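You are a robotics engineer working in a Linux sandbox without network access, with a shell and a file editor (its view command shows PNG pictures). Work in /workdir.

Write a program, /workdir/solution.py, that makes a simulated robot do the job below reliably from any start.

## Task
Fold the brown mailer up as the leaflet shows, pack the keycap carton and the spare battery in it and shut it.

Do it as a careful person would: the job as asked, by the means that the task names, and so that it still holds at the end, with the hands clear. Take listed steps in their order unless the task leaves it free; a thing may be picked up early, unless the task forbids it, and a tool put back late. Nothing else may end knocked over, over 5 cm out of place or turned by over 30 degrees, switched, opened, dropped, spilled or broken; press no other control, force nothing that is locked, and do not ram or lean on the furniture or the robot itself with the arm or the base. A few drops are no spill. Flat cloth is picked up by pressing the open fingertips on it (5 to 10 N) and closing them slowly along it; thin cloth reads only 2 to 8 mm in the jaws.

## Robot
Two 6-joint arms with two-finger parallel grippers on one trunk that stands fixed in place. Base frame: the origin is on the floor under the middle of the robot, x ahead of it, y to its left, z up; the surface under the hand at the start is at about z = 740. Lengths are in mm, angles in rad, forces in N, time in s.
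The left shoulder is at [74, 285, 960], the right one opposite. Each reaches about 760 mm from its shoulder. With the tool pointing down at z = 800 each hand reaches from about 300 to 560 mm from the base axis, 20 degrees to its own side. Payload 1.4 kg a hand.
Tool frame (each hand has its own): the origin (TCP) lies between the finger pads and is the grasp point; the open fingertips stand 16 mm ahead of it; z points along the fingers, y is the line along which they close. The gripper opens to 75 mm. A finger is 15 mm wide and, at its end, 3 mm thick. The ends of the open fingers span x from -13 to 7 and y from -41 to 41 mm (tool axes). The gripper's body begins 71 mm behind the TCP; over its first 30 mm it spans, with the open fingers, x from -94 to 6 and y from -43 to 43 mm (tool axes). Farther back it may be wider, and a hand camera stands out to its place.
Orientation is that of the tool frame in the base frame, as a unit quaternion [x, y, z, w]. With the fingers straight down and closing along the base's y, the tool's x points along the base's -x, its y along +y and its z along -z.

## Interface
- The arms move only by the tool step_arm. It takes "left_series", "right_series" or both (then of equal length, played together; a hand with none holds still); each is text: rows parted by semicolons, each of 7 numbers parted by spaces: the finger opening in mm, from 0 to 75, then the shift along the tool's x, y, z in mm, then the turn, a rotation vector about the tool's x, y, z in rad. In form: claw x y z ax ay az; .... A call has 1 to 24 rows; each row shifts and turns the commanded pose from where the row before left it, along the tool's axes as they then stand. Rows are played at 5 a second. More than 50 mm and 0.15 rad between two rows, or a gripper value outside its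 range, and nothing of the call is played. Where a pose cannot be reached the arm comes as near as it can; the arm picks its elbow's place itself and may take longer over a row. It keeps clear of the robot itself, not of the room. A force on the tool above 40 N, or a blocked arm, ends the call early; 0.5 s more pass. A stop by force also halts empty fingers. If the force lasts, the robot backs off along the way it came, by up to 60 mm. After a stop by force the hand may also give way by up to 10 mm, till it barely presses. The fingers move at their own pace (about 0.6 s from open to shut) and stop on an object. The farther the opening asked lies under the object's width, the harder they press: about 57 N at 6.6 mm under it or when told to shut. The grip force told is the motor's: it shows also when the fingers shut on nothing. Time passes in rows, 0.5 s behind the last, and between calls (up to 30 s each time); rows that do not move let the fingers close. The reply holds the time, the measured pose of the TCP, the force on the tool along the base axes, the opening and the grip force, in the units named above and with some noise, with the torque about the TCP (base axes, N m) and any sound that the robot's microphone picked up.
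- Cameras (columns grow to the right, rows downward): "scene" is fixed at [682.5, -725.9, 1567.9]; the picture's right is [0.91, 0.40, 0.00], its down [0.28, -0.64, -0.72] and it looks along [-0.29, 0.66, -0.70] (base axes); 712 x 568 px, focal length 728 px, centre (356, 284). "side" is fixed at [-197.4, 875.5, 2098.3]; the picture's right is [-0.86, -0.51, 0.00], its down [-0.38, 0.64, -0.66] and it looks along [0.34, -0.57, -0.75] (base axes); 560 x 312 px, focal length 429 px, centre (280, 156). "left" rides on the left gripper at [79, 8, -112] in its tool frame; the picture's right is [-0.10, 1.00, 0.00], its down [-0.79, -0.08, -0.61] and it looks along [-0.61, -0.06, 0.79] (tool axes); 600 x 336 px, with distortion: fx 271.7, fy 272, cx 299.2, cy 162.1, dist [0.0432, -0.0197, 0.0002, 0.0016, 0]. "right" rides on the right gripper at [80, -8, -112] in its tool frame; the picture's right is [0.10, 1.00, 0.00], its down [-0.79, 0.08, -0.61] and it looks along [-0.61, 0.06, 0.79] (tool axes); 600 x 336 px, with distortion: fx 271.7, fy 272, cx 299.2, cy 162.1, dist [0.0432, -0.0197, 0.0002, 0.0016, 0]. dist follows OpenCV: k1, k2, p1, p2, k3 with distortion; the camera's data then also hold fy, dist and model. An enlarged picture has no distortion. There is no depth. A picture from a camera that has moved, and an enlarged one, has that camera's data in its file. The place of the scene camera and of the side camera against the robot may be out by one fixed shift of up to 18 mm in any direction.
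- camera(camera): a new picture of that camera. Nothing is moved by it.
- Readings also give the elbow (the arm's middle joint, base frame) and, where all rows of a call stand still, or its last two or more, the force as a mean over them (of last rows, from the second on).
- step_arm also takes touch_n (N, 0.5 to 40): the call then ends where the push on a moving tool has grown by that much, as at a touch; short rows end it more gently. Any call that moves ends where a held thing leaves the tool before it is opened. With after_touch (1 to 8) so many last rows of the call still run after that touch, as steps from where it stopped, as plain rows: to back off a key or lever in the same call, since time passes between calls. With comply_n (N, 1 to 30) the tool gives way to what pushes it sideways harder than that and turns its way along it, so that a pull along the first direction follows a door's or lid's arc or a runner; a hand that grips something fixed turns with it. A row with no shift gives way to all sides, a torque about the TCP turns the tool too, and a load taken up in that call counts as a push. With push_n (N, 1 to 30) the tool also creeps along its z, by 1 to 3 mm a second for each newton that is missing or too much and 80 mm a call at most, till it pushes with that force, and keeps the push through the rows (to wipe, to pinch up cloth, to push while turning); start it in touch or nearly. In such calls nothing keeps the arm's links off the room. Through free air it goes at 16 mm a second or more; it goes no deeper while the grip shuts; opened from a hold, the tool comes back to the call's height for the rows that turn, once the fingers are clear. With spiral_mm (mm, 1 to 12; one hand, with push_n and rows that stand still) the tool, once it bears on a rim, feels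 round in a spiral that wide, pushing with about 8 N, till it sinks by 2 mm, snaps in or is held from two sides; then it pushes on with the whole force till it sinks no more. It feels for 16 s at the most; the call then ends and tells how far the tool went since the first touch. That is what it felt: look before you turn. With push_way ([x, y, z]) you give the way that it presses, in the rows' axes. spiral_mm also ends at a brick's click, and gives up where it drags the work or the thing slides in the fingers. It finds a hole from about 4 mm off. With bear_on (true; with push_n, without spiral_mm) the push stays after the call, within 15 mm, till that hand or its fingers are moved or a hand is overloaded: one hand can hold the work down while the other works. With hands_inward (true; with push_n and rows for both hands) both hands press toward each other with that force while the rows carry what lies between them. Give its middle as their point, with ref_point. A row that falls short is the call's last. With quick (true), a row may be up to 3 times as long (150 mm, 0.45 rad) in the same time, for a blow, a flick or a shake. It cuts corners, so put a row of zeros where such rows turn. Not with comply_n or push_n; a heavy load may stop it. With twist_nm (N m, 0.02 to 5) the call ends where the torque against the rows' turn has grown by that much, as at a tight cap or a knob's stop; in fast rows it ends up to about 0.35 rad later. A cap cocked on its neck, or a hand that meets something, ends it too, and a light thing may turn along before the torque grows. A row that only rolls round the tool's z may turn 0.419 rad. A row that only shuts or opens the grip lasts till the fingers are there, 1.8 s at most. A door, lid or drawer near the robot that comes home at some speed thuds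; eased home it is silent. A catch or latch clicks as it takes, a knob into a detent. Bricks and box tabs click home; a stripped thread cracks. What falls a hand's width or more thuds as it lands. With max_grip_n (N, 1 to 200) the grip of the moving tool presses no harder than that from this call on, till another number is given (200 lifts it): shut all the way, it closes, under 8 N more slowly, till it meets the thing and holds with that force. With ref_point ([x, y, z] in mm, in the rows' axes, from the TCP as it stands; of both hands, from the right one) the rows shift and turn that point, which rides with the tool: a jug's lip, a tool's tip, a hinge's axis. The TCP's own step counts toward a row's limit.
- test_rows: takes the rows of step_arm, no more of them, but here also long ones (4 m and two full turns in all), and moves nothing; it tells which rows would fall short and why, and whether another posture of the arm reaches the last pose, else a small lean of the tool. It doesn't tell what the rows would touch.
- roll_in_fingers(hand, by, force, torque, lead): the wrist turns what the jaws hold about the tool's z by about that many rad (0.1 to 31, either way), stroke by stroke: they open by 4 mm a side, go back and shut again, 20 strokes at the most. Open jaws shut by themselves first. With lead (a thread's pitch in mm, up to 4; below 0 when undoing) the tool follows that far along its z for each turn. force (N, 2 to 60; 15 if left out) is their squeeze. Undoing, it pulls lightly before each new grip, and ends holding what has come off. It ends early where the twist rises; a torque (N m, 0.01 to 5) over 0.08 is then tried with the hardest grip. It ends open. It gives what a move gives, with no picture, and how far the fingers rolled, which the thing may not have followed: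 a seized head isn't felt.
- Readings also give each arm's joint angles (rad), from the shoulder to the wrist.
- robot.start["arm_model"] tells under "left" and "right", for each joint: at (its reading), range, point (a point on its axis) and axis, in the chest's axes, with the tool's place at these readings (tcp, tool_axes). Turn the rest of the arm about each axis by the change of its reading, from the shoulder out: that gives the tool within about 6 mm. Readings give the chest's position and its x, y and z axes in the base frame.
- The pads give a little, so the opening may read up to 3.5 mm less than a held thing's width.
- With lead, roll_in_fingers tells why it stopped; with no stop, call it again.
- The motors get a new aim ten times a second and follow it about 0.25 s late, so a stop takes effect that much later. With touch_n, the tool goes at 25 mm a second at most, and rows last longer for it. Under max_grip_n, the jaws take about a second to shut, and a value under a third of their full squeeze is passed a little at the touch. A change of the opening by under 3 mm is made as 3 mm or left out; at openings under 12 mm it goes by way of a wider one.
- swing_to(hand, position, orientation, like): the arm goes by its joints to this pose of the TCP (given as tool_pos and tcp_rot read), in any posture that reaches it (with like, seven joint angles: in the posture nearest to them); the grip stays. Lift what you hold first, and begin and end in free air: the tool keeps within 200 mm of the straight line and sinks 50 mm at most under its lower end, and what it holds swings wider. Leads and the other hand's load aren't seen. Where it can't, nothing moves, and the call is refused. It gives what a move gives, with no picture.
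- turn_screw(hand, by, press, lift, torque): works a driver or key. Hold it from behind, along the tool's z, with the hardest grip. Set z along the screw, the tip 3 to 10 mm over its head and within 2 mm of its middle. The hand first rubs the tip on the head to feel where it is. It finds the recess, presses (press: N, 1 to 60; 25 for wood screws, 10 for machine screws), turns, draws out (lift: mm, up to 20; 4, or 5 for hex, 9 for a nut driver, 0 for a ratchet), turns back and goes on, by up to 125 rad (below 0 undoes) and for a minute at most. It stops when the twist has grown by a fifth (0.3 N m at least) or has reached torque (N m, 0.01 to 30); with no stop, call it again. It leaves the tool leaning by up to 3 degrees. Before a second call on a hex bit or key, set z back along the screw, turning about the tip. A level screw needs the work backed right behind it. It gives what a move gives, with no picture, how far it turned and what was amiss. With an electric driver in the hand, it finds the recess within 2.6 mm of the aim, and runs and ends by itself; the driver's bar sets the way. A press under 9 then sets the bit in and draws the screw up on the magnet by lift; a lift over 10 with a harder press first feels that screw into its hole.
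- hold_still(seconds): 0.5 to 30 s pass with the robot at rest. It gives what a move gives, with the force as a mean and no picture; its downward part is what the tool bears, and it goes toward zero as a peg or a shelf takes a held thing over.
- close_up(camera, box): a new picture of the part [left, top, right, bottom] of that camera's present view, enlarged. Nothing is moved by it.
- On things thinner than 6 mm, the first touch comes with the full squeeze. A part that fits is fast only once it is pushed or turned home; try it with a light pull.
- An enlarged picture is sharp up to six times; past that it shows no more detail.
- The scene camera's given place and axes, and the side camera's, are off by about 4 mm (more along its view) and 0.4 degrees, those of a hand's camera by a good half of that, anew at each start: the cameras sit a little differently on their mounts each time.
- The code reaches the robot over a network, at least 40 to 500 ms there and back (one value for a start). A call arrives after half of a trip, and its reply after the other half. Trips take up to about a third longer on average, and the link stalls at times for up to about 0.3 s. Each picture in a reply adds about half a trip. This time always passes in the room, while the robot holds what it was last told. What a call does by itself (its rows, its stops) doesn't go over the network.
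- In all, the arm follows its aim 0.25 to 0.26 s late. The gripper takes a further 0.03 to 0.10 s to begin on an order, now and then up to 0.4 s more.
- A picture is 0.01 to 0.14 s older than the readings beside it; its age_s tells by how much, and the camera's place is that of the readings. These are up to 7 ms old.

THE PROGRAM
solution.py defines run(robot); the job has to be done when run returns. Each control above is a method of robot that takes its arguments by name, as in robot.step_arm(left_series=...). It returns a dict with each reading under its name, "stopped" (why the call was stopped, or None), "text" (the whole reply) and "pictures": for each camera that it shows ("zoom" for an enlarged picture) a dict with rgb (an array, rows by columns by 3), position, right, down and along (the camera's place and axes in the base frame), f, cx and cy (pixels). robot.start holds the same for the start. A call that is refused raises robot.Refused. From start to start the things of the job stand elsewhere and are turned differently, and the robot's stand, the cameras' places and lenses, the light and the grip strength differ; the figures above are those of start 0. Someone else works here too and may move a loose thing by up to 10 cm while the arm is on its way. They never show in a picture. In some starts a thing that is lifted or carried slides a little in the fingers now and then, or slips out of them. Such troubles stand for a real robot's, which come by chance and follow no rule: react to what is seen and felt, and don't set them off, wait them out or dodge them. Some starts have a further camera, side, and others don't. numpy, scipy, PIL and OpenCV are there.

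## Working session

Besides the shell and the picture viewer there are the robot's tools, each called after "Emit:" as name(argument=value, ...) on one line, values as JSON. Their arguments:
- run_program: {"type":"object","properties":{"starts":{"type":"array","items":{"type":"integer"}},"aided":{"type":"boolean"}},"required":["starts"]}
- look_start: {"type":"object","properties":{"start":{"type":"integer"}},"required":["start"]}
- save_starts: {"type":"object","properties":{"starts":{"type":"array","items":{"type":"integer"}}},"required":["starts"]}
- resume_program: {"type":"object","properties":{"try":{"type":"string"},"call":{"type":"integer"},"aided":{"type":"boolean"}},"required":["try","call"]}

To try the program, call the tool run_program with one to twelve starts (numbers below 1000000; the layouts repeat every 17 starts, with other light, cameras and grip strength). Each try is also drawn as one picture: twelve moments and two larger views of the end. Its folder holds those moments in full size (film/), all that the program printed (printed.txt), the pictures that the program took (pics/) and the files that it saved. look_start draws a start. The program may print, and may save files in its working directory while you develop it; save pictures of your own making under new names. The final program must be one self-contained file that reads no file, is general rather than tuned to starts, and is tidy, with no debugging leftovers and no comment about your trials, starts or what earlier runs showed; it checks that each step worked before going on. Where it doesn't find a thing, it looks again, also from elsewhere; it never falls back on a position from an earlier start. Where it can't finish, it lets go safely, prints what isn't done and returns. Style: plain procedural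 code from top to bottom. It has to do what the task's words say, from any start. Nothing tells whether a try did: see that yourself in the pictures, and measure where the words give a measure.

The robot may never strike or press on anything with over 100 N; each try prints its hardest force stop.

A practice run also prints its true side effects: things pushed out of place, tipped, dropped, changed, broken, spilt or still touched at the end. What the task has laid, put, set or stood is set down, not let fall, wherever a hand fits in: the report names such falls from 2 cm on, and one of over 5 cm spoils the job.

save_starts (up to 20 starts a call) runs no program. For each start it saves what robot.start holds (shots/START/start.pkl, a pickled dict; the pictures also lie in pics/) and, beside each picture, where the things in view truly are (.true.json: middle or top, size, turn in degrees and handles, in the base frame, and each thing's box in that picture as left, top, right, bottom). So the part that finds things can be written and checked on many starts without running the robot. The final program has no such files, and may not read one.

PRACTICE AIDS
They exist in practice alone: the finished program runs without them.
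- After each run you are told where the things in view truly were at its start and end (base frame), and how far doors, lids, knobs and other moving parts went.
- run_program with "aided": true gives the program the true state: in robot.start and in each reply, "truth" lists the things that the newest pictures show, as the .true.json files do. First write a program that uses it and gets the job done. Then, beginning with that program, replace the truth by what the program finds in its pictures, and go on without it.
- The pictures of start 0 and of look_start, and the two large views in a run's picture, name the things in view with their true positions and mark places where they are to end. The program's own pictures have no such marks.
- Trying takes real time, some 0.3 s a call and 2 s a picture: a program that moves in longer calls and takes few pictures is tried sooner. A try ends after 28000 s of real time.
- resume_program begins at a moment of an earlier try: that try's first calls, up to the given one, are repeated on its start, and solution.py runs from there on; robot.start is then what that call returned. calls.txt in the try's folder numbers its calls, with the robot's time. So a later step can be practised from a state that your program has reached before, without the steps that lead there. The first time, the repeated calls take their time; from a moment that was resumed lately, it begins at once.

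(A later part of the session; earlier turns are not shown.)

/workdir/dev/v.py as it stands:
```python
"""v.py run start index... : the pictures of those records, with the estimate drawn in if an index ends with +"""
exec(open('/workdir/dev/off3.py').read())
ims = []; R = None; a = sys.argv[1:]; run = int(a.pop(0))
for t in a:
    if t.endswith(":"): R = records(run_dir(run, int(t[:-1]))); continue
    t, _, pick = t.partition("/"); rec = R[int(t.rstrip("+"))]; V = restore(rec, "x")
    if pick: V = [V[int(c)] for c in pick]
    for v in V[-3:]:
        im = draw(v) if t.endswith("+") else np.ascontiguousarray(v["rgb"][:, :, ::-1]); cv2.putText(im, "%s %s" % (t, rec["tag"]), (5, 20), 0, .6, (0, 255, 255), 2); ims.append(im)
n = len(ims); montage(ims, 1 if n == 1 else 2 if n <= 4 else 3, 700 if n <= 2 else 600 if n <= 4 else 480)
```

```bash
cd /workdir && cut -c1-260 runs/078_start5/log.txt
```

```text
resumed achieve shut the lid L 426 miss 2.4
== achieve shut the lid L #426 t881
  peek0 #428 fold_tuck:1443 box [ 2 -1] +0 Rinner=86 Lwing=90 Rtop=93 Router=90 lid=-24 Rfe=90 Rbe=90 Linner=86 back=90 Rwing=90 front=90 Lfe=90 | H -27 -8 24 (1 1 -18) W 152 -12 169 (-0.5 0.2 -0.4) g50
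  peek1 #430 fold_tuck:1444 box [ 2 -1] +0 Ltop=94 | H -27 -8 24 (1 1 -18) W 23 97 155 (0.7 -0.7 0.6) g50
  peek2 #432 fold_tuck:1445 box [ 2 -1] +0 tuck=9 lid=-18 | H -27 -8 24 (1 1 -18) W 22 90 159 (0.0 0.7 -0.2) g2
  peek3 #434 fold_tuck:1448 box [ 2 -1] +0 tuck=114 lid=-37 | H -27 -8 24 (1 1 -18) W 22 120 151 (-3.0 2.5 -8.5) g2
  peek4 #436 fold_tuck:1449 box [ 1 -1] +0 Lbe=90 Louter=90 | H -171 19 149 (0 -0 -0) W 22 86 158 (-2.9 2.2 -8.5) g2
  peek5 #438 fold_tuck:1453 box [-1 -1] +0 | H -22 86 158 (3 2 -8) W 26 106 157 (-0.5 0.4 -0.4) g56
  peek6 #440 fold_tuck:1454 box [-1 -1] +0 lid=-39 | H -24 87 154 (2 3 -3) W 28 108 145 (-0.5 -1.3 -4.4) g50
  peek7 #442 fold_tuck:1455 box [-1 -3] +0 Lwing=84 tuck=127 lid=-35 | H -24 86 150 (1 2 0) W 30 100 138 (-0.5 -0.8 -4.4) g50
  peek8 #444 fold_tuck:1456 box [-1 -3] +0 tuck=129 lid=-33 | H -58 26 199 (-0 -1 1) W 30 98 137 (-0.7 -0.3 -4.4) g50
  peek9 #446 fold_tuck:1457 box [-1 -3] +0 | H -151 -20 150 (-0 -0 0) W 30 97 137 (-0.9 -0.2 -4.4) g50
  peek10 #448 shut_lid:1464 box [-1 -3] +0 tuck=141 lid=-21 | H -151 -19 149 (-0 -0 0) W 24 50 143 (-0.1 0.1 -2.7) g44
  peek11 #450 shut_lid:1464 box [-1 -3] +0 tuck=136 lid=-10 | H -151 -19 149 (-0 -0 0) W 24 28 142 (-0.1 -0.2 -2.5) g47
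  peek12 #452 shut_lid:1464 box [-3 -9] -5 tuck=133 lid=-6 | H -151 -19 149 (0 -0 0) W 24 1 130 (0.3 -1.0 -1.7) g55
  peek13 #454 shut_lid:1464 box [ -6 -19] -11 tuck=88 lid=-15 | H -151 -19 149 (0 -0 0) W 28 -24 103 (0.4 -0.7 -0.3) g61
  peek14 #456 shut_lid:1466 box [-13 -21] -10 tuck=91 lid=-13 | H -151 -19 149 (0 -0 -0) W 31 -28 88 (-1.4 -0.5 -2.7) g64
  peek15 #458 shut_lid:1466 box [-28 -27] -9 tuck=95 lid=-11 | H -151 -19 149 (-0 -0 -0) W 30 -29 75 (-1.4 -0.2 -3.5) g64
  peek16 #460 shut_lid:1466 box [-35 -34] -5 tuck=97 lid=-9 | H -151 -19 150 (0 -0 -0) W 27 -25 67 (-2.1 0.1 -4.8) g67
  peek17 #462 shut_lid:1474 box [-44 -47] -8 tuck=104 lid=-6 | H -151 -19 150 (0 -0 -0) W 26 2 56 (1.2 -2.2 -2.1) g75
  peek18 #464 shut_lid:1474 box [-44 -50] -8 | H -151 -19 150 (0 -0 -0) W 27 -4 56 (-0.9 -0.7 -4.0) g75
  peek19 #466 shut_lid:1474 box [-46 -57] -8 TILT 1 tuck=103 lid=-4 | H -151 -19 150 (0 -0 -0) W 24 -14 57 (-2.4 -0.3 -7.9) g75
  peek20 #468 shut_lid:1474 box [-45 -58] -9 | H -151 -19 150 (0 -0 -0) W 23 -13 57 (-1.4 -1.2 -10.8) g75
  peek21 #471 shut_lid:1476 box [-48 -68] -13 tuck=82 lid=-11 | H -151 -18 150 (0 0 -1) W 17 -9 140 (-0.9 0.1 -1.2) g75
   lag [-1.  1.  0.] [ 9. 11.  5.]
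 look22 #475 t956 achieve:1539 sh-0.59 2.9s box [413  94 304] moved [ 21 106  36] err [ 93.7 118.9  69.3] TILT 14 FIXBOX Rinner=87(+3) Lwing=84(+6) tuck=108(+3) lid=-20(+105)! Linner=86(+4) Ltop=93(-3) Rwing=68(+22)!
Not finished: could not shut the lid
  peek23 #478 end box [0 0] +0 TILT 13 | H -139 -29 145 (0 0 -0) W 41 99 150 (2.1 0.6 -1.0) g51
done t956 calls 478 real 121
```

```bash
cd /workdir && python3 dev/v.py 78 5: 9 10 12 13; cat dev/off3.py
```

```text
"""offline: the sources with the looks recorded in a run"""
exec(open('/workdir/dev/off2.py').read())
def run_dir(run, start): return glob.glob('/workdir/runs/%03d_start%d' % (run, start))[0]
def records(d):
    out = []
    with open(d + '/looks.pkl', 'rb') as f:
        while True:
            try: out.append(pickle.load(f))
            except EOFError: break
    ck = pickle.load(open(sorted(glob.glob(d + '/ck_*.pkl'))[0], 'rb')); S.update(ck[1]); return out
def rebuild(shot):
    pic = dict(rgb=shot["rgb"], f=1, cx=0, cy=0, position=ZERO, right=EX, down=EY, along=UP); v = make_view(pic, "scene"); v.update(shot); return aim_view(v, S["x"])
def restore(rec, key="x0"):
    S["x"] = rec[key].copy(); S["side"] = rec["side"]; S["doubt"] = rec.get("doubt", S.get("doubt")); return [rebuild(s) for s in rec["shots"]]
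```

View /workdir/pics/v.png

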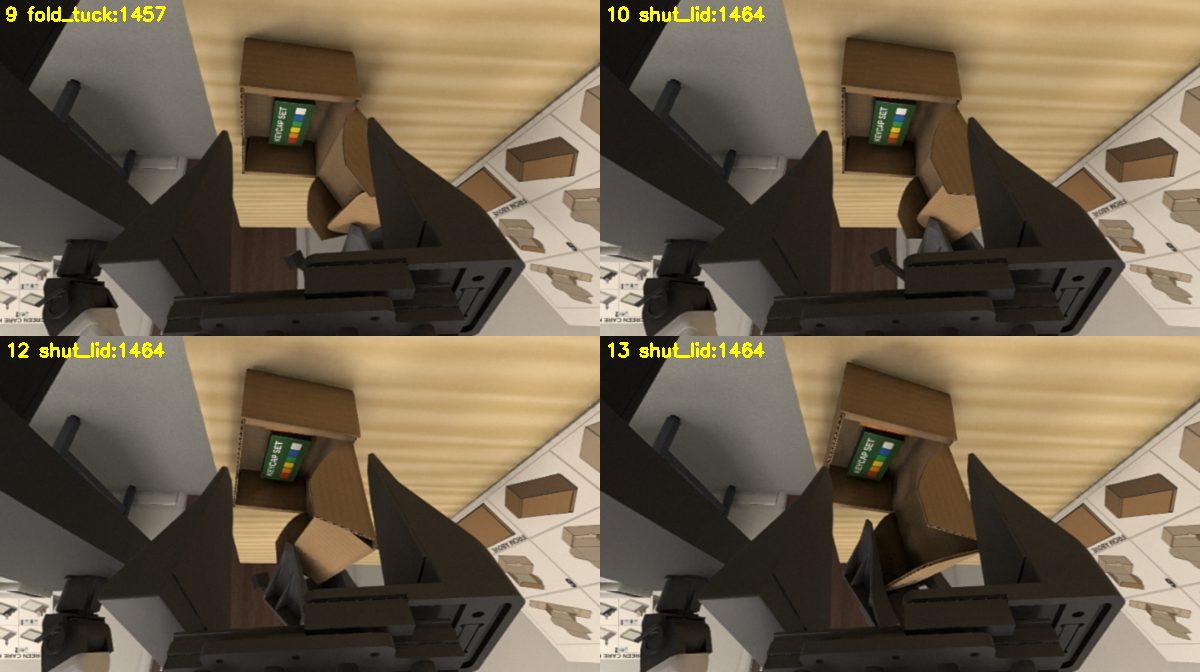

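```bash
cd /workdir && wc -l src/*.py && cat src/a_base.py && cat src/h_shut.py
```

```text
  363 src/a_base.py
   72 src/b_model.py
  247 src/c_see.py
  155 src/d_look.py
  101 src/e_table.py
  272 src/f_fold.py
  166 src/g_pack.py
  101 src/h_shut.py
   96 src/i_run.py
 1573 total
"""Fold the brown mailer, pack the keycap carton and the spare battery in it and shut it.

Lengths are in mm, forces in N and angles in degrees, except joint angles (rad). The mailer's frame has its origin
under the middle of its floor, X along the floor's long side and Y toward the lid. Work is described for the right
end of the mailer and mirrored for the left end: the "work" hand is the one at that end, the other one is "hold".
"""
import cv2
import numpy as np
from scipy.spatial.transform import Rotation

HANDS = ("left", "right")
TABLE = 740.0
EX, EY, UP = np.eye(3)
ZERO = np.zeros(3)
TIP = np.array([0.0, 0.0, 16.0])
JOINTS = [0, 1, 3, 4, 5, 6]
STIFFNESS = np.array([80.0, 80.0, 80.0, 10.0, 10.0, 10.0])
FRICTION_LAG = np.radians([0.3, 0.67, 0.6, 0.4, 0.43, 0.36])
GEAR_PLAY = np.radians([0.15, 0.1, 0.1, 0.4, 0.2, 0.07])
GEAR_FLEX = np.radians([0.05, 0.05, 0.12, 0.3, 0.4, 0.3])
AS_DRAWN = np.zeros(6)

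S = {}


class Trouble(Exception):
    """A step did not go as planned."""


# ---------------------------------------------------------------- geometry

def unit(v):
    return np.asarray(v, float) / np.linalg.norm(v)


def cos_sin(angle):
    return np.cos(np.radians(angle)), np.sin(np.radians(angle))


def heading(angle):
    return np.array([*cos_sin(angle), 0.0])


def wrap(angle, period=360):
    return (angle + period / 2) % period - period / 2


def cross(a, b):
    a, b = np.asarray(a, float), np.asarray(b, float)
    return a[..., [1, 2, 0]] * b[..., [2, 0, 1]] - a[..., [2, 0, 1]] * b[..., [1, 2, 0]]


def rot(vector):
    return cv2.Rodrigues(np.asarray(vector, float))[0]


def turn(axis, angle):
    return rot(unit(axis) * np.radians(angle))


def rotvec(R):
    return Rotation.from_matrix(R).as_rotvec()


def frame(z, x):
    z = unit(z)
    x = unit(x - z * np.dot(x, z))
    return np.column_stack([x, cross(z, x), z])


def tilt(R, toward, angle):
    return turn(cross(UP, toward), angle) @ R


def ori(roll, lean_x=0, lean_y=0):
    """The tool pointing down with its camera toward the heading roll, then its wrist leant toward +X and +Y."""
    R = frame(-UP, heading(roll))
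    lean = np.tan(np.radians([lean_x, lean_y, 0]))
    return tilt(R, lean, np.degrees(np.arctan(np.linalg.norm(lean)))) if lean.any() else R


def fingertip(R, toward, off):
    """In tool axes, the point beside the tip's middle on the side that faces toward."""
    return TIP + [0, np.sign(R[:, 1] @ toward) * off, 0]


# ---------------------------------------------------------------- arms

def load_arm(start, h):
    model, chest = start["arm_model"][h], np.array(start["chest position"])
    u, _, v = np.linalg.svd(np.array(model["tool_axes"]).T)
    limits = np.array(model["range"])[JOINTS]
    limits[2, 0] += 0.15
    return dict(at=np.array(model["at"])[JOINTS], limits=limits, points=np.array(model["point"])[JOINTS] + chest,
                axes=[unit(model["axis"][j]) for j in JOINTS], p=np.array(model["tcp"]) + chest, R=u @ v)


def chain(h, q, foot=None):
    """The tool's pose, and a point on and the direction of each joint's axis; foot shifts and turns the whole arm."""
    arm, foot = S["arm"][h], S["x"][SLOT[h]:SLOT[h] + 6] if foot is None else foot
    R, points, axes = rot(np.radians(foot[3:])), [], []
    t = foot[:3] + arm["points"][0] - R @ arm["points"][0]
    for point, axis, angle in zip(arm["points"], arm["axes"], q - arm["at"]):
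        points.append(R @ point + t)
        axes.append(R @ axis)
        Q = rot(axis * angle)
        R, t = R @ Q, t + R @ (point - Q @ point)
    return R @ arm["p"] + t, R @ arm["R"], np.array(points), np.array(axes)


def fk(h, q, foot=None):
    return chain(h, q, foot)[:2]


def ik(h, p, R, q, rounds=40, foot=None):
    limits = S["arm"][h]["limits"]
    for _ in range(rounds):
        now_p, now_R, points, axes = chain(h, q, foot)
        miss = np.r_[p - now_p, 200 * rotvec(R @ now_R.T)]
        if np.linalg.norm(miss) < 0.02:
            break
        J = np.vstack([cross(axes, now_p - points).T, 200 * axes.T])
        step = np.linalg.solve(J.T @ J + 20 * np.eye(6), J.T @ miss)
        q = np.clip(q + step * min(1, 0.5 / max(np.abs(step).max(), 1e-9)), limits[:, 0], limits[:, 1])
    return q, np.linalg.norm(miss)


def levers(h, q, at):
    """Joint torque (N m) for each newton at the tool point at."""
    p, R, points, axes = chain(h, q)
    return cross(axes, (p + R @ at - points) / 1000)


def call(control, **arguments):
    reply = getattr(S["robot"], control)(**arguments)
    S["read"].update(reply)
    S["clicks"] += str(reply.get("heard") or "").count("click")
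    return reply


def read_pose(h):
    return np.array(S["read"][h + "_tool_pos"]), Rotation.from_quat(S["read"][h + "_tcp_rot"]).as_matrix()


def read_joints(h):
    return ik(h, *read_pose(h), np.array(S["read"][h + "_joint angles"])[JOINTS], foot=AS_DRAWN)[0]


def offsets(h):
    return np.radians(S["x"][SLOT[h] + 6:SLOT[h] + 12])


def sag(h, q):
    """How far the links give way behind their motors, under their weight and the hand's push."""
    _, R, points, axes = chain(h, q)
    middles = [(points[1] + points[2]) / 2, (points[2] + points[3]) / 2, points[3], points[4], points[5] + 30 * R[:, 2]]
    torque = -levers(h, q, TIP) @ S["push"][h]
    for last, (middle, newtons) in enumerate(zip(middles, (12, 10, 4, 4, 7)), 2):
        torque[:last] -= (cross(axes, middle - points) @ UP)[:last] * newtons / 1000
    return GEAR_FLEX * torque + GEAR_PLAY * np.tanh(torque / 0.06 - S["slide"][h] * [3, 0, 0, 0, 0, 3])


def true_joints(h):
    q = read_joints(h)
    return q + offsets(h) + sag(h, q)


def gap(role):
    return S["read"][hand(role) + "_grip_width"]


def resync(h):
    S["slide"][h], S["push"][h] = np.zeros(6), ZERO
    S["q"][h] = S["aim"][h] = true_joints(h)
    S["sent"][h], S["command"][h] = read_joints(h), read_pose(h)


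def hand(role):
    return role if role in HANDS else HANDS[(S["side"] > 0) == (role == "work")]


def work_axes():
    return S["frame"][1] * [S["side"], 1, 1]


def use_frame(pose):
    S["frame"] = np.array([pose[0], pose[1], TABLE]), turn(UP, pose[2])


def spot(p, R, grip=None, at=TIP, push=ZERO, **pace):
    """A waypoint in the base frame: the tool point at is at p and pushes on what it touches with the force push."""
    return dict(p=np.array(p, float), R=R, grip=grip, at=np.array(at, float), push=np.array(push, float), **pace)


def way(p, R, grip=None, at=TIP, push=ZERO, **pace):
    """The same in the mailer's frame, mirrored while the left end is worked on."""
    B, mirror = work_axes(), np.array([1, S["side"], 1])
    return spot(S["frame"][0] + B @ p, B @ R * mirror, grip, at * mirror, B @ push, **pace)


def tip(h, at=TIP):
    p, R = fk(h, true_joints(h))
    return p + R @ at


def where(role, at=TIP):
    return work_axes().T @ (tip(hand(role), at) - S["frame"][0])


def pushing(role):
    """The force that the fingertips put on what they touch, from how far the soft joints give way."""
    h = hand(role)
    q = read_joints(h)
    give = (S["sent"][h] - FRICTION_LAG * S["slide"][h] - q) / FRICTION_LAG
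    J = levers(h, q, TIP) / (STIFFNESS * FRICTION_LAG)[:, None]
    return work_axes().T @ np.linalg.lstsq(J, give, rcond=None)[0]


def straight(h, ways, mm):
    """Joint angles, push and grip for each row of straight lines through the waypoints."""
    track, q, push, grip = [], S["q"][h], S["push"][h], S["grip"][h]
    for w in ways:
        new_grip = grip if w["grip"] is None else w["grip"]
        at = w["at"] + EY * np.sign(w["at"][1]) * (grip - new_grip) / 2 * w.get("on_pad", False)
        p, R = fk(h, q)
        p, swing = p + R @ at, rotvec(w["R"] @ R.T)
        rows = w.get("rows") or int(np.ceil(max(
            np.linalg.norm(w["p"] - p) / w.get("mm", mm) - 0.05, np.linalg.norm(swing) / 0.11,
            np.linalg.norm(w["push"] - push) / 4, abs(new_grip - grip) / 25, 1)))
        for t in np.arange(1, rows + 1) / rows:
            row_R, row_at = rot(swing * t) @ R, at + (w["at"] - at) * t
            q, miss = ik(h, p + (w["p"] - p) * t - row_R @ row_at, row_R, q)
            if miss > 6:
                raise Trouble("the %s arm cannot reach" % h)
            row_push = push + (w["push"] - push) * t
            track.append((q, levers(h, q, row_at) @ row_push / STIFFNESS, grip + (new_grip - grip) * t, row_push))
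        push, grip = w["push"], new_grip
    return track


def send(poses, **options):
    """Plays rows of (position, axes, grip); tells why they stopped, if they did."""
    for first in range(0, len(next(iter(poses.values()))), 24):
        series = {}
        for h, rows in poses.items():
            text = []
            for p, R, grip in rows[first:first + 24]:
                old_p, old_R = S["command"][h]
                text.append("%.1f %.3f %.3f %.3f %.5f %.5f %.5f" % (grip, *old_R.T @ (p - old_p), *rotvec(old_R.T @ R)))
                S["command"][h], S["grip"][h] = (p, R), grip
            series[h + "_series"] = ";".join(text)
        try:
            reply = call("step_arm", **series, **options)
        except S["robot"].Refused as refusal:
            return str(refusal)
        if reply["stopped"] or "out of reach" in reply["text"]:
            return reply["stopped"] or "out of reach"
    return None


def play(tracks, **options):
    """Commands the joints beyond their goals by what friction and the wanted push will take away."""
    count, poses = max(map(len, tracks.values())), {h: [] for h in tracks}
    idle = {h: [(S["q"][h], S["aim"][h] - S["q"][h], S["grip"][h], S["push"][h])] for h in HANDS}
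    rows = [{h: track[min(k, len(track) - 1)] for h, track in {**idle, **tracks}.items()} for k in range(count)]
    for row in rows:
        legs = {}
        for h in tracks:
            (q, give, grip, push), limits = row[h], S["arm"][h]["limits"]
            S["slide"][h] = np.clip(S["slide"][h] + (q + give - S["aim"][h]) / 0.002, -1, 1)
            S["q"][h], S["aim"][h], S["push"][h] = q, q + give, push
            motors = q + give + FRICTION_LAG * S["slide"][h] - offsets(h) - sag(h, q)
            S["sent"][h] = np.clip(motors, limits[:, 0] + 0.01, limits[:, 1] - 0.01)
            (p0, R0), (p1, R1) = (poses[h][-1] if poses[h] else S["command"][h])[:2], fk(h, S["sent"][h], AS_DRAWN)
            legs[h] = p0, R0, p1 - p0, rotvec(R1 @ R0.T), grip
        parts = int(np.ceil(max(max(np.linalg.norm(leg[2]) / 48, np.linalg.norm(leg[3]) / 0.145, 1) for leg in legs.values())))
        for h, (p0, R0, shift, swing, grip) in legs.items():
            poses[h] += [(p0 + shift * t, rot(swing * t) @ R0, grip) for t in np.arange(1, parts + 1) / parts]
    stop = send(poses, **options)
    if stop:
        S["adrift"] = True
        for h in HANDS:
            resync(h)
        count = np.argmin([sum(np.linalg.norm(row[h][0] - S["q"][h]) for h in HANDS) for row in rows])
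    S["trail"] += rows[:count]
    if stop and "held thing" in stop and not S["carrying"]:
        play({h: [row[h] for row in rows[count:]] for h in HANDS}, **options)
    elif stop:
        raise Trouble(stop)


def back_out():
    """Both hands go back along the way they came since their last rest, without pushing."""
    rows = [{h: (S["q"][h], None, S["grip"][h]) for h in HANDS}]
    for row in S["trail"][::-1]:
        if any(abs(row[h][0] - rows[-1][h][0]).max() > 0.02 or abs(row[h][2] - rows[-1][h][2]) > 5 for h in HANDS):
            rows.append(row)
    play({h: [(row[h][0], np.zeros(6), row[h][2], ZERO) for row in rows] for h in HANDS}, max_grip_n=200)


def move(mm=30, options={}, **ways):
    """Straight lines through the waypoints given for each hand."""
    play({hand(role): straight(hand(role), path, mm) for role, path in ways.items()}, **options)


def settle(h, w):
    """To a waypoint in free air, making up for what the soft joints fall short; gives that extra."""
    for _ in range(3):
        p, R = fk(h, S["q"][h])
        extra = np.clip(p + R @ TIP - tip(h), -12, 12)
        move(10, **{h: [dict(w, p=w["p"] + extra)]})
        if np.linalg.norm(w["p"] - tip(h)) < 1.5:
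            break
    return extra


def lift_off(h):
    """Opens the fingers a little and raises the hand."""
    p, R = tip(h), fk(h, S["q"][h])[1]
    move(options=dict(max_grip_n=200), **{h: [spot(p, R, min(75, gap(h) + 8), rows=3), spot([*p[:2], max(p[2], TABLE + 120)], R, mm=15)]})


def anchor():
    """A stop leaves the commanded poses slightly unknown; this sets them anew."""
    for h in HANDS * S["adrift"]:
        p, R = S["command"][h]
        call("swing_to", hand=h, position=p.tolist(), orientation=Rotation.from_matrix(R).as_quat().tolist(), like=S["read"][h + "_joint angles"])
    S["adrift"] = False


def posture(h, w):
    """Joint angles for a waypoint, with the elbow up, and by how much they miss it."""
    arm = S["arm"][h]
    out = w["p"] - arm["points"][0]
    guess = np.array([np.arctan2(out[1], out[0]) * arm["axes"][0][2], 0.8, 1.5, 0.7, 1.57, 0])
    return ik(h, w["p"] - w["R"] @ w["at"], w["R"], guess, 100)


def swing(**goals):
    """To one waypoint for each hand, turning the joints evenly, but without sinking on the way."""
    tracks = {}
    for role, w in goals.items():
        h = hand(role)
        q, miss = posture(h, w)
        if miss > 6:
            raise Trouble("the %s arm cannot reach" % h)
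        along = np.linspace(S["q"][h], q, 9)
        poses = [fk(h, a) for a in along]
        length = max(max(np.linalg.norm(a[0] - b[0]) / 40, np.linalg.norm(rotvec(a[1].T @ b[1])) / 0.125) for a, b in zip(poses, poses[1:]))
        grip = S["grip"][h] if w["grip"] is None else w["grip"]
        tracks[h] = []
        for t in np.linspace(0, 1, int(8 * length) + 2)[1:]:
            between = S["q"][h] + (q - S["q"][h]) * t
            p, R = fk(h, between)
            p[2] = max(p[2], poses[0][0][2] * (1 - t) + poses[-1][0][2] * t)
            tracks[h].append((ik(h, p, R, between)[0], np.zeros(6), grip, ZERO))
    play(tracks)


def wait(seconds):
    call("hold_still", seconds=seconds)


# ---------------------------------------------------------------- shutting

WING_FOLDED = 84


def fold_wing(attempt):
    """One finger of the open hand folds the wing far over, while the other one backs the lid."""
    (Q, t), (c, s), peak = panel("lid"), cos_sin(68), 157 + 4 * attempt

    def on_lid(x, z, grip, push=ZERO, up=44, yaw=15, back=0, **pace):
        R = Q @ turn(-EY, yaw) @ turn(-EX, back) @ frame([-s, -c, 0], np.array([c, -s, 0]))
        return way(Q @ [x, 115 + up, 1.5 + z] + t, R, grip, fingertip(R, Q[:, 2], grip / 2), Q @ push, on_pad=True, **pace)

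    def behind(angle, grip, push, off, skew=0, r=40, **more):
        radial, across = swung(EX, angle)
        point = 76.7 * EX + r * radial - off * across
        return on_lid(point[0], point[2], grip, push * swung(EX, angle + skew)[1], **more)

    def braced(*ways):
        ways = [dict(w, rows=w.get("rows", 4)) for w in ways]
        move(work=ways, hold=[brace(-(work_axes().T @ w["push"]) * [0.8, 0.8, 0] - UP, w["rows"]) for w in ways])

    suspect({"lid": LID_BACK, "wing": (0, 120)})
    move(hold=hold_down(np.array([-6, -8, 19]), ori(180, -30, -16), 75), work=[way([200, 0, 130], ori(0, 35, -5), 50)])
    move(work=[on_lid(175, 10, 50, up=90, yaw=30), on_lid(160, -15, 50, up=65, yaw=30, back=12), on_lid(122, -22, 50, yaw=30, back=12, mm=15)])
    braced(behind(0, 50, 1, 11, 45, 43, yaw=30, back=12, rows=2), behind(18, 50, 4, 4, 40, yaw=30, back=12),
           behind(35, 50, 4.2, 3, 30, yaw=30, back=12), behind(55, 50, 4, 3, 20, yaw=25, back=8))
    grip, end = 52 * cos_sin(peak - 15)[1] + 3, 52 * swung(EX, peak)[0]
    braced(behind(90, 54, 3.8, 1.5), behind(120, 50, 4, 1.5, -20, up=48), on_lid(43, 33, grip + 4, [-3.5, 0, -1], 52),
           on_lid(69.7 + end[0], end[2] - 0.5, grip, [-1.5, 0, 0], 55, rows=3))
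    wait(3)
    braced(on_lid(45, 44, 56, up=55), on_lid(75, 54, 62, up=55, rows=3))
    move(work=[on_lid(110, 58, 62, up=58), on_lid(165, 50, 62, up=85)])
    move(hold=let_go(75), work=[way([200, 0, 130], ori(0, 35, -5), 0)])
    expect({"wing": 87, "lid": angle("lid") - 1})


def astride(opening, tuck, on_tuck, on_lid, tuck_torque=0.2, lid_torque=0.18, up=0, off=0, ahead=0, lean=55, **pace):
    """One fingertip on the tuck and one on the lid, which stands open by opening; the torques (N m) bend their creases."""
    (along_lid, across_lid), (along_tuck, across_tuck) = swung(-EY, opening), swung(-EY, opening - tuck)
    hinge = np.array([18, 54, 62.5])
    front = hinge + 105 * along_lid + on_tuck * along_tuck + 1.5 * across_tuck
    span, z = hinge + on_lid * along_lid + (1.5 + off) * across_lid - front, ori(0, lean, -3)[:, 2]
    span[0] = -(span @ z) / z[0]
    R, grip = frame(z, cross(-span, z)), min(75, np.linalg.norm(span))
    first = 1000 * tuck_torque / on_tuck
    second = max(0, 1000 * lid_torque - first * (on_tuck + 105 * cos_sin(tuck)[0])) / on_lid
    return way(front + [0, -ahead, up], R, grip, fingertip(R, -EY, grip / 2) + 6.5 * EX,
               -first * across_tuck - second * across_lid, on_pad=True, **pace)


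WIDE, TUCKED = 130, 116


def fold_tuck():
    """The left hand pinches the tuck and bends it forward, leaning the lid back; the right hand takes it over."""
    (c, s), now = cos_sin(46), 90 - angle("lid")
    square, first = frame([-s, -c, 0], np.array([c, -s, 0])), max(angle("tuck"), now - 98)

    def pinch(opening, tuck, grip, down=0, back=0, out=0, r=35, **pace):
        poses = folded(dict(back=90, lid=90 - opening, tuck=tuck))
        Q, t = poses["tuck"]
        at = TIP + square.T @ (out * square[:, 2] - r * EY)
        return way(Q @ [22, 220, 1.5] + t, Q @ square, grip, at, poses["lid"][0] @ [0, -down, -back], **pace)

    S["side"] = -1
    move(hold=hold_down(np.array([-32, -8, 19]), ori(180, -26, -12), 75), work=[way([150, -10, 170], ori(0, 40, -10), 50)])
    move(work=[pinch(now, first + 9, 50, out=80), pinch(now, first, 50, mm=15)])
    move(work=[pinch(now, first, 0, rows=5), pinch(now, first, 0, rows=3)])
    if not 1 < gap("work") < 4:
        raise Trouble("the tuck is not between the fingers")
    move(work=[pinch(now, first + 12, 0, 4, 1, rows=3), pinch(WIDE - 12, 75, 0, 5, 1.3, rows=6), pinch(WIDE, TUCKED, 0, 6, 2, rows=6)])
    move(hold=let_go(75) + [way([-170, 20, 150], ori(180, -40, -10), 50)])
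    ease = [pinch(WIDE, TUCKED, 0, 2, 1.2, rows=5)]
    leave = [pinch(WIDE, TUCKED, 20, rows=4), pinch(WIDE, TUCKED - 2, 20, r=68, out=15, mm=12), pinch(WIDE, 100, 20, r=75, out=50)]
    S["side"] = 1
    move(right=[way([130, 50, 190], ori(0, 50, -5)), astride(WIDE, TUCKED, 42, 100, 0, 0, 35, 16), astride(WIDE, TUCKED, 42, 95, 0, 0, 10, 12, mm=15)])
    move(right=[astride(WIDE, TUCKED, 42, 88, 0.18, 0, off=6, rows=5)], left=ease)
    move(left=leave[:1], right=[astride(WIDE, TUCKED, 42, 86, 0.21, 0, off=4, rows=4)])
    move(left=leave[1:])
    move(left=[way([-150, -20, 150], ori(195, -24, -5), 75)])


def shut_lid(attempt):
    suspect({"lid": (-42, 93), "tuck": (0, 111)})
    fold_tuck()
    for stage in ((115, 116, 42, 78, 0.21, 0.03), (97, 116, 42, 68, 0.21, 0.08), (80, 116, 42, 56), (62, 116, 42, 44)):
        move(10, work=[astride(*stage)])
    for stage in (astride(48, 116, 42, 38, lean=50), astride(37, 117, 42, 36, lean=45), astride(27, 115, 40, 34, 0.17, lean=45)):
        move(10, work=[stage])
    R = ori(0, 45, -3)

    def on_lid(y, opening, push, **pace):
        along, across = swung(-EY, opening)
        return way([14, y, 64 + (54 - y) * along[2] / -along[1]], R, 75, fingertip(R, EY, 37.5) + 6.5 * EX, -push * across, on_pad=True, **pace)

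    for stage in (on_lid(22, 20, 6), on_lid(10, 10, 5), on_lid(-10, 0, 6), on_lid(-10, 0, 10)):
        move(6, work=[stage])
    wait(5)
    move(work=[on_lid(-10, 0, 0), on_lid(-10, 50, 0, mm=10)])
    expect({"lid": 90, "tuck": 90, "left wing": 90, "right wing": 90})
```

```bash
cd /workdir && cat src/b_model.py && cat src/i_run.py
```

```text
# ---------------------------------------------------------------- the mailer's shape

def panel_outlines():
    """For each panel of the flat blank: its parent, a point on its crease, the way out from it and its outline."""
    def both_sides(half):
        return half + [(-x, y) for x, y in half[::-1]]

    panels = {
        "floor": (None, None, None, both_sides([(86, -54), (88.3, -54), (88.3, 54), (86, 54)])),
        "front": ("floor", (0, -54), (0, -1), both_sides([(0.1, -103.6), (5.5, -105), (9.3, -109), (10.8, -114.7), (85, -114.7), (85, -54)])),
        "back": ("floor", (0, 54), (0, 1), both_sides([(85, 54), (85, 115)])),
        "lid": ("back", (0, 115), (0, 1), both_sides([(76.7, 115), (76.7, 220)])),
        "tuck": ("lid", (0, 220), (0, 1), both_sides([(73, 220), (73, 252), (71.3, 261), (66.5, 268.5), (59, 273.5), (50, 275.3)]))}
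    ear = [(85, 57), (131.8, 57), (135, 60.4), (135, 97), (109.8, 111.4), (85, 112.9)]
    wing = [(76.7, 118), (86, 119.5), (94, 123.5), (102, 130), (129, 162.3), (129, 195.2), (76.7, 213.8)]
    inner = [(156.1, -51.4), (215.3, -48.4), (215.3, -38), (218, -36), (218, -21), (215.3, -19)]
    for sign, end in ((1, "right "), (-1, "left ")):
        for name, parent, outline in (
                ("front ear", "front", [(x, -y) for x, y in ear[::-1]]), ("back ear", "back", ear), ("wing", "lid", wing),
                ("outer", "floor", [(88.3, -55.4), (149.3, -55.4), (149.3, 55.4), (88.3, 55.4)]),
                ("top", end + "outer", [(149.3, -51.6), (156.1, -51.6), (156.1, 51.6), (149.3, 51.6)]),
                ("inner", end + "top", inner + [(x, -y) for x, y in inner[::-1]])):
            panels[end + name] = parent, (sign * outline[0][0], 0), (sign, 0), [(sign * x, y) for x, y in outline][::sign]
    return panels


PANELS = panel_outlines()
NAMES = list(PANELS)
SLOTS = [[(sx * x, sy * y) for x, y in ((79.6, 17.2), (84.3, 17.2), (84.3, 39.8), (79.6, 39.8))][::-sx * sy] for sx in (-1, 1) for sy in (-1, 1)]


def border_points(ring, step=4):
    """Points along an outline, with the outward direction at each."""
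    ring, points = np.array(ring, float), []
    for a, b in zip(ring, np.roll(ring, -1, 0)):
        count = int(np.linalg.norm(b - a) / step)
        points += [[*(a + (b - a) * (i + 0.5) / count), *unit(b - a)[::-1] * [1, -1]] for i in range(count)]
    return np.array(points)


def rim_table():
    """Rows of panel number, x, y, outward x, y and whether it is the panel's own crease; and masks of the panels' faces."""
    rows, faces = [], np.zeros((len(NAMES), 420, 460), np.uint8)
    for i, (name, (parent, at, out, outline)) in enumerate(PANELS.items()):
        cv2.fillPoly(faces[i], [np.round((np.array(outline) + [230, 130]) * 8).astype(np.int32)], 1, shift=3)
        for point in np.vstack([border_points(ring) for ring in [outline] + (SLOTS if parent is None else [])]):
            if not any(abs((point[:2] - c[1]) @ c[2]) < 0.3 for c in PANELS.values() if c[0] == name):
                rows.append([i, *point, parent is not None and abs((point[:2] - at) @ out) < 0.3])
    return np.array(rows), faces


def carried_by():
    """carried[i, j] is 1 where panel i turns with the crease of panel j."""
    carried = np.eye(len(NAMES))
    for i, name in enumerate(NAMES[1:], 1):
        carried[i] += carried[NAMES.index(PANELS[name][0])]
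    return carried[:, 1:]


RIM, FACES = rim_table()
CARRIED = carried_by()


def folded(angles, R=np.eye(3), p=ZERO):
    """Each panel's turn and shift for these crease angles; the flat card's middle plane is at z = 1.5."""
    poses = {"floor": (R, p)}
    for name, (parent, at, out, _) in list(PANELS.items())[1:]:
        Q, crease, (R, p) = turn([out[1], -out[0], 0], angles.get(name, 0)), np.array([*at, 1.5]), poses[parent]
        poses[name] = R @ Q, R @ (crease - Q @ crease) + p
    return poses


# ---------------------------------------------------------------- the job

SURVEY = [([330, -40, 210], (0, 0, 0)), ([300, -70, 200], (-90, 0, 5)), ([130, -80, 200], (-90, 0, 0)), ([150, 0, 170], (0, 10, 0)),
          ([150, 50, 150], (45, 15, 5)), ([170, -10, 110], (0, 35, 0)), ([130, -70, 130], (-45, 20, -20)), ([110, -20, 150], (-150, 25, -5))]


def begin(robot):
    S.update(robot=robot, read=dict(robot.start), arm={h: load_arm(robot.start, h) for h in HANDS}, x=FIRST_GUESS.copy(),
             clicks=0, locked=set(), ranges={}, side=1, trail=[], carrying=None, adrift=False, q={}, aim={}, sent={}, slide={}, push={}, command={})
    S["grip"], S["scene"] = {h: gap(h) for h in HANDS}, make_view(robot.start["pictures"]["scene"], "scene")
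    for h in HANDS:
        resync(h)


def survey():
    """Finds the blank, the table and the things, and calibrates the arms and cameras on the blank's outline."""
    for _ in range(3):
        views = []
        use_frame([370, 0, -90])
        for i, (p, lean) in enumerate(SURVEY):
            goals = {}
            for S["side"] in (-1, 1):
                goals[hand("work")] = way(p, ori(*lean), 0)
            swing(**goals)
            views += [photograph(h) for h in HANDS]
            if i in (0, 3):
                views.append(make_view(call("camera", camera="scene")["pictures"]["scene"], "scene"))
        good = views
        for _ in range(2):
            S["x"], S["doubt"] = FIRST_GUESS.copy(), np.diag(FIRST_DOUBT ** 2)
            find_blank([aim_view(view, S["x"]) for view in good][2:7])
            fit_blank(good)
            count, good = len(good), [view for view in good if share([view]) > 0.12 or agreement([view], S["x"])[1].sum() < 30]
            if len(good) == count or len(good) < 14:
                break
        for h in HANDS:
            resync(h)
        if len(good) >= 14:
            break
    else:
        raise Trouble("the flat mailer was not found")
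    map_table(views)
    rest()
    for name in ITEMS:
        S[name] = find_item(views, name)
        if S[name] is None:
            S[name] = look_around(name)
            rest()


def achieve(task, step, lacking, tries, tolerance=0):
    """Does a step until the pictures show that nothing is lacking."""
    for attempt in range(tries):
        if lacking() <= 0:
            return
        try:
            step(attempt)
        except Trouble as trouble:
            print("%s: %s" % (task, trouble))
            back_out()
        rest()
        look()
    if lacking() > tolerance:
        raise Trouble("could not " + task)


def do_job():
    survey()
    first = work_place([338, -60, -95], [(-14, 38), (-8, -16), (0, 0)])
    second = work_place([378, 0, -90], [(-85, -25), (85, -25), (-85, 25), (85, 25)])
    swept = swept_places(S["x"][BOX:BOX + 3], [first, second])
    for name in ITEMS:
        handle(name, put_aside, out_of_the_way, swept)
    look()
    slide_mailer(first, NAMES)
    achieve("fold the front wall", raise_front, lambda: 72 - angle("front"), 4, 10)
    achieve("fold the back wall", raise_back, lambda: 72 - angle("back"), 4, 10)
    slide_mailer(second, ["left inner", "left top", "left outer", "right inner", "right top", "right outer"])
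    for S["side"] in (1, -1):
        achieve("fold the ears", fold_ears, lambda: EAR_FOLDED - min(angle("front ear"), angle("back ear")), 3, 15)
    for S["side"] in (1, -1):
        S["clicks"] = 0
        achieve("lock the side wall", build_side, lambda: named("inner") not in S["locked"], 4)
    for name in ITEMS:
        handle(name, pack, packed)
    for S["side"] in (1, -1):
        achieve("fold the lid's wing", fold_wing, lambda: WING_FOLDED - angle("wing"), 3, 4)
    achieve("shut the lid", shut_lid, lambda: 85 - angle("lid"), 1)


def run(robot):
    begin(robot)
    try:
        do_job()
    except Trouble as trouble:
        print("Not finished:", trouble)
```

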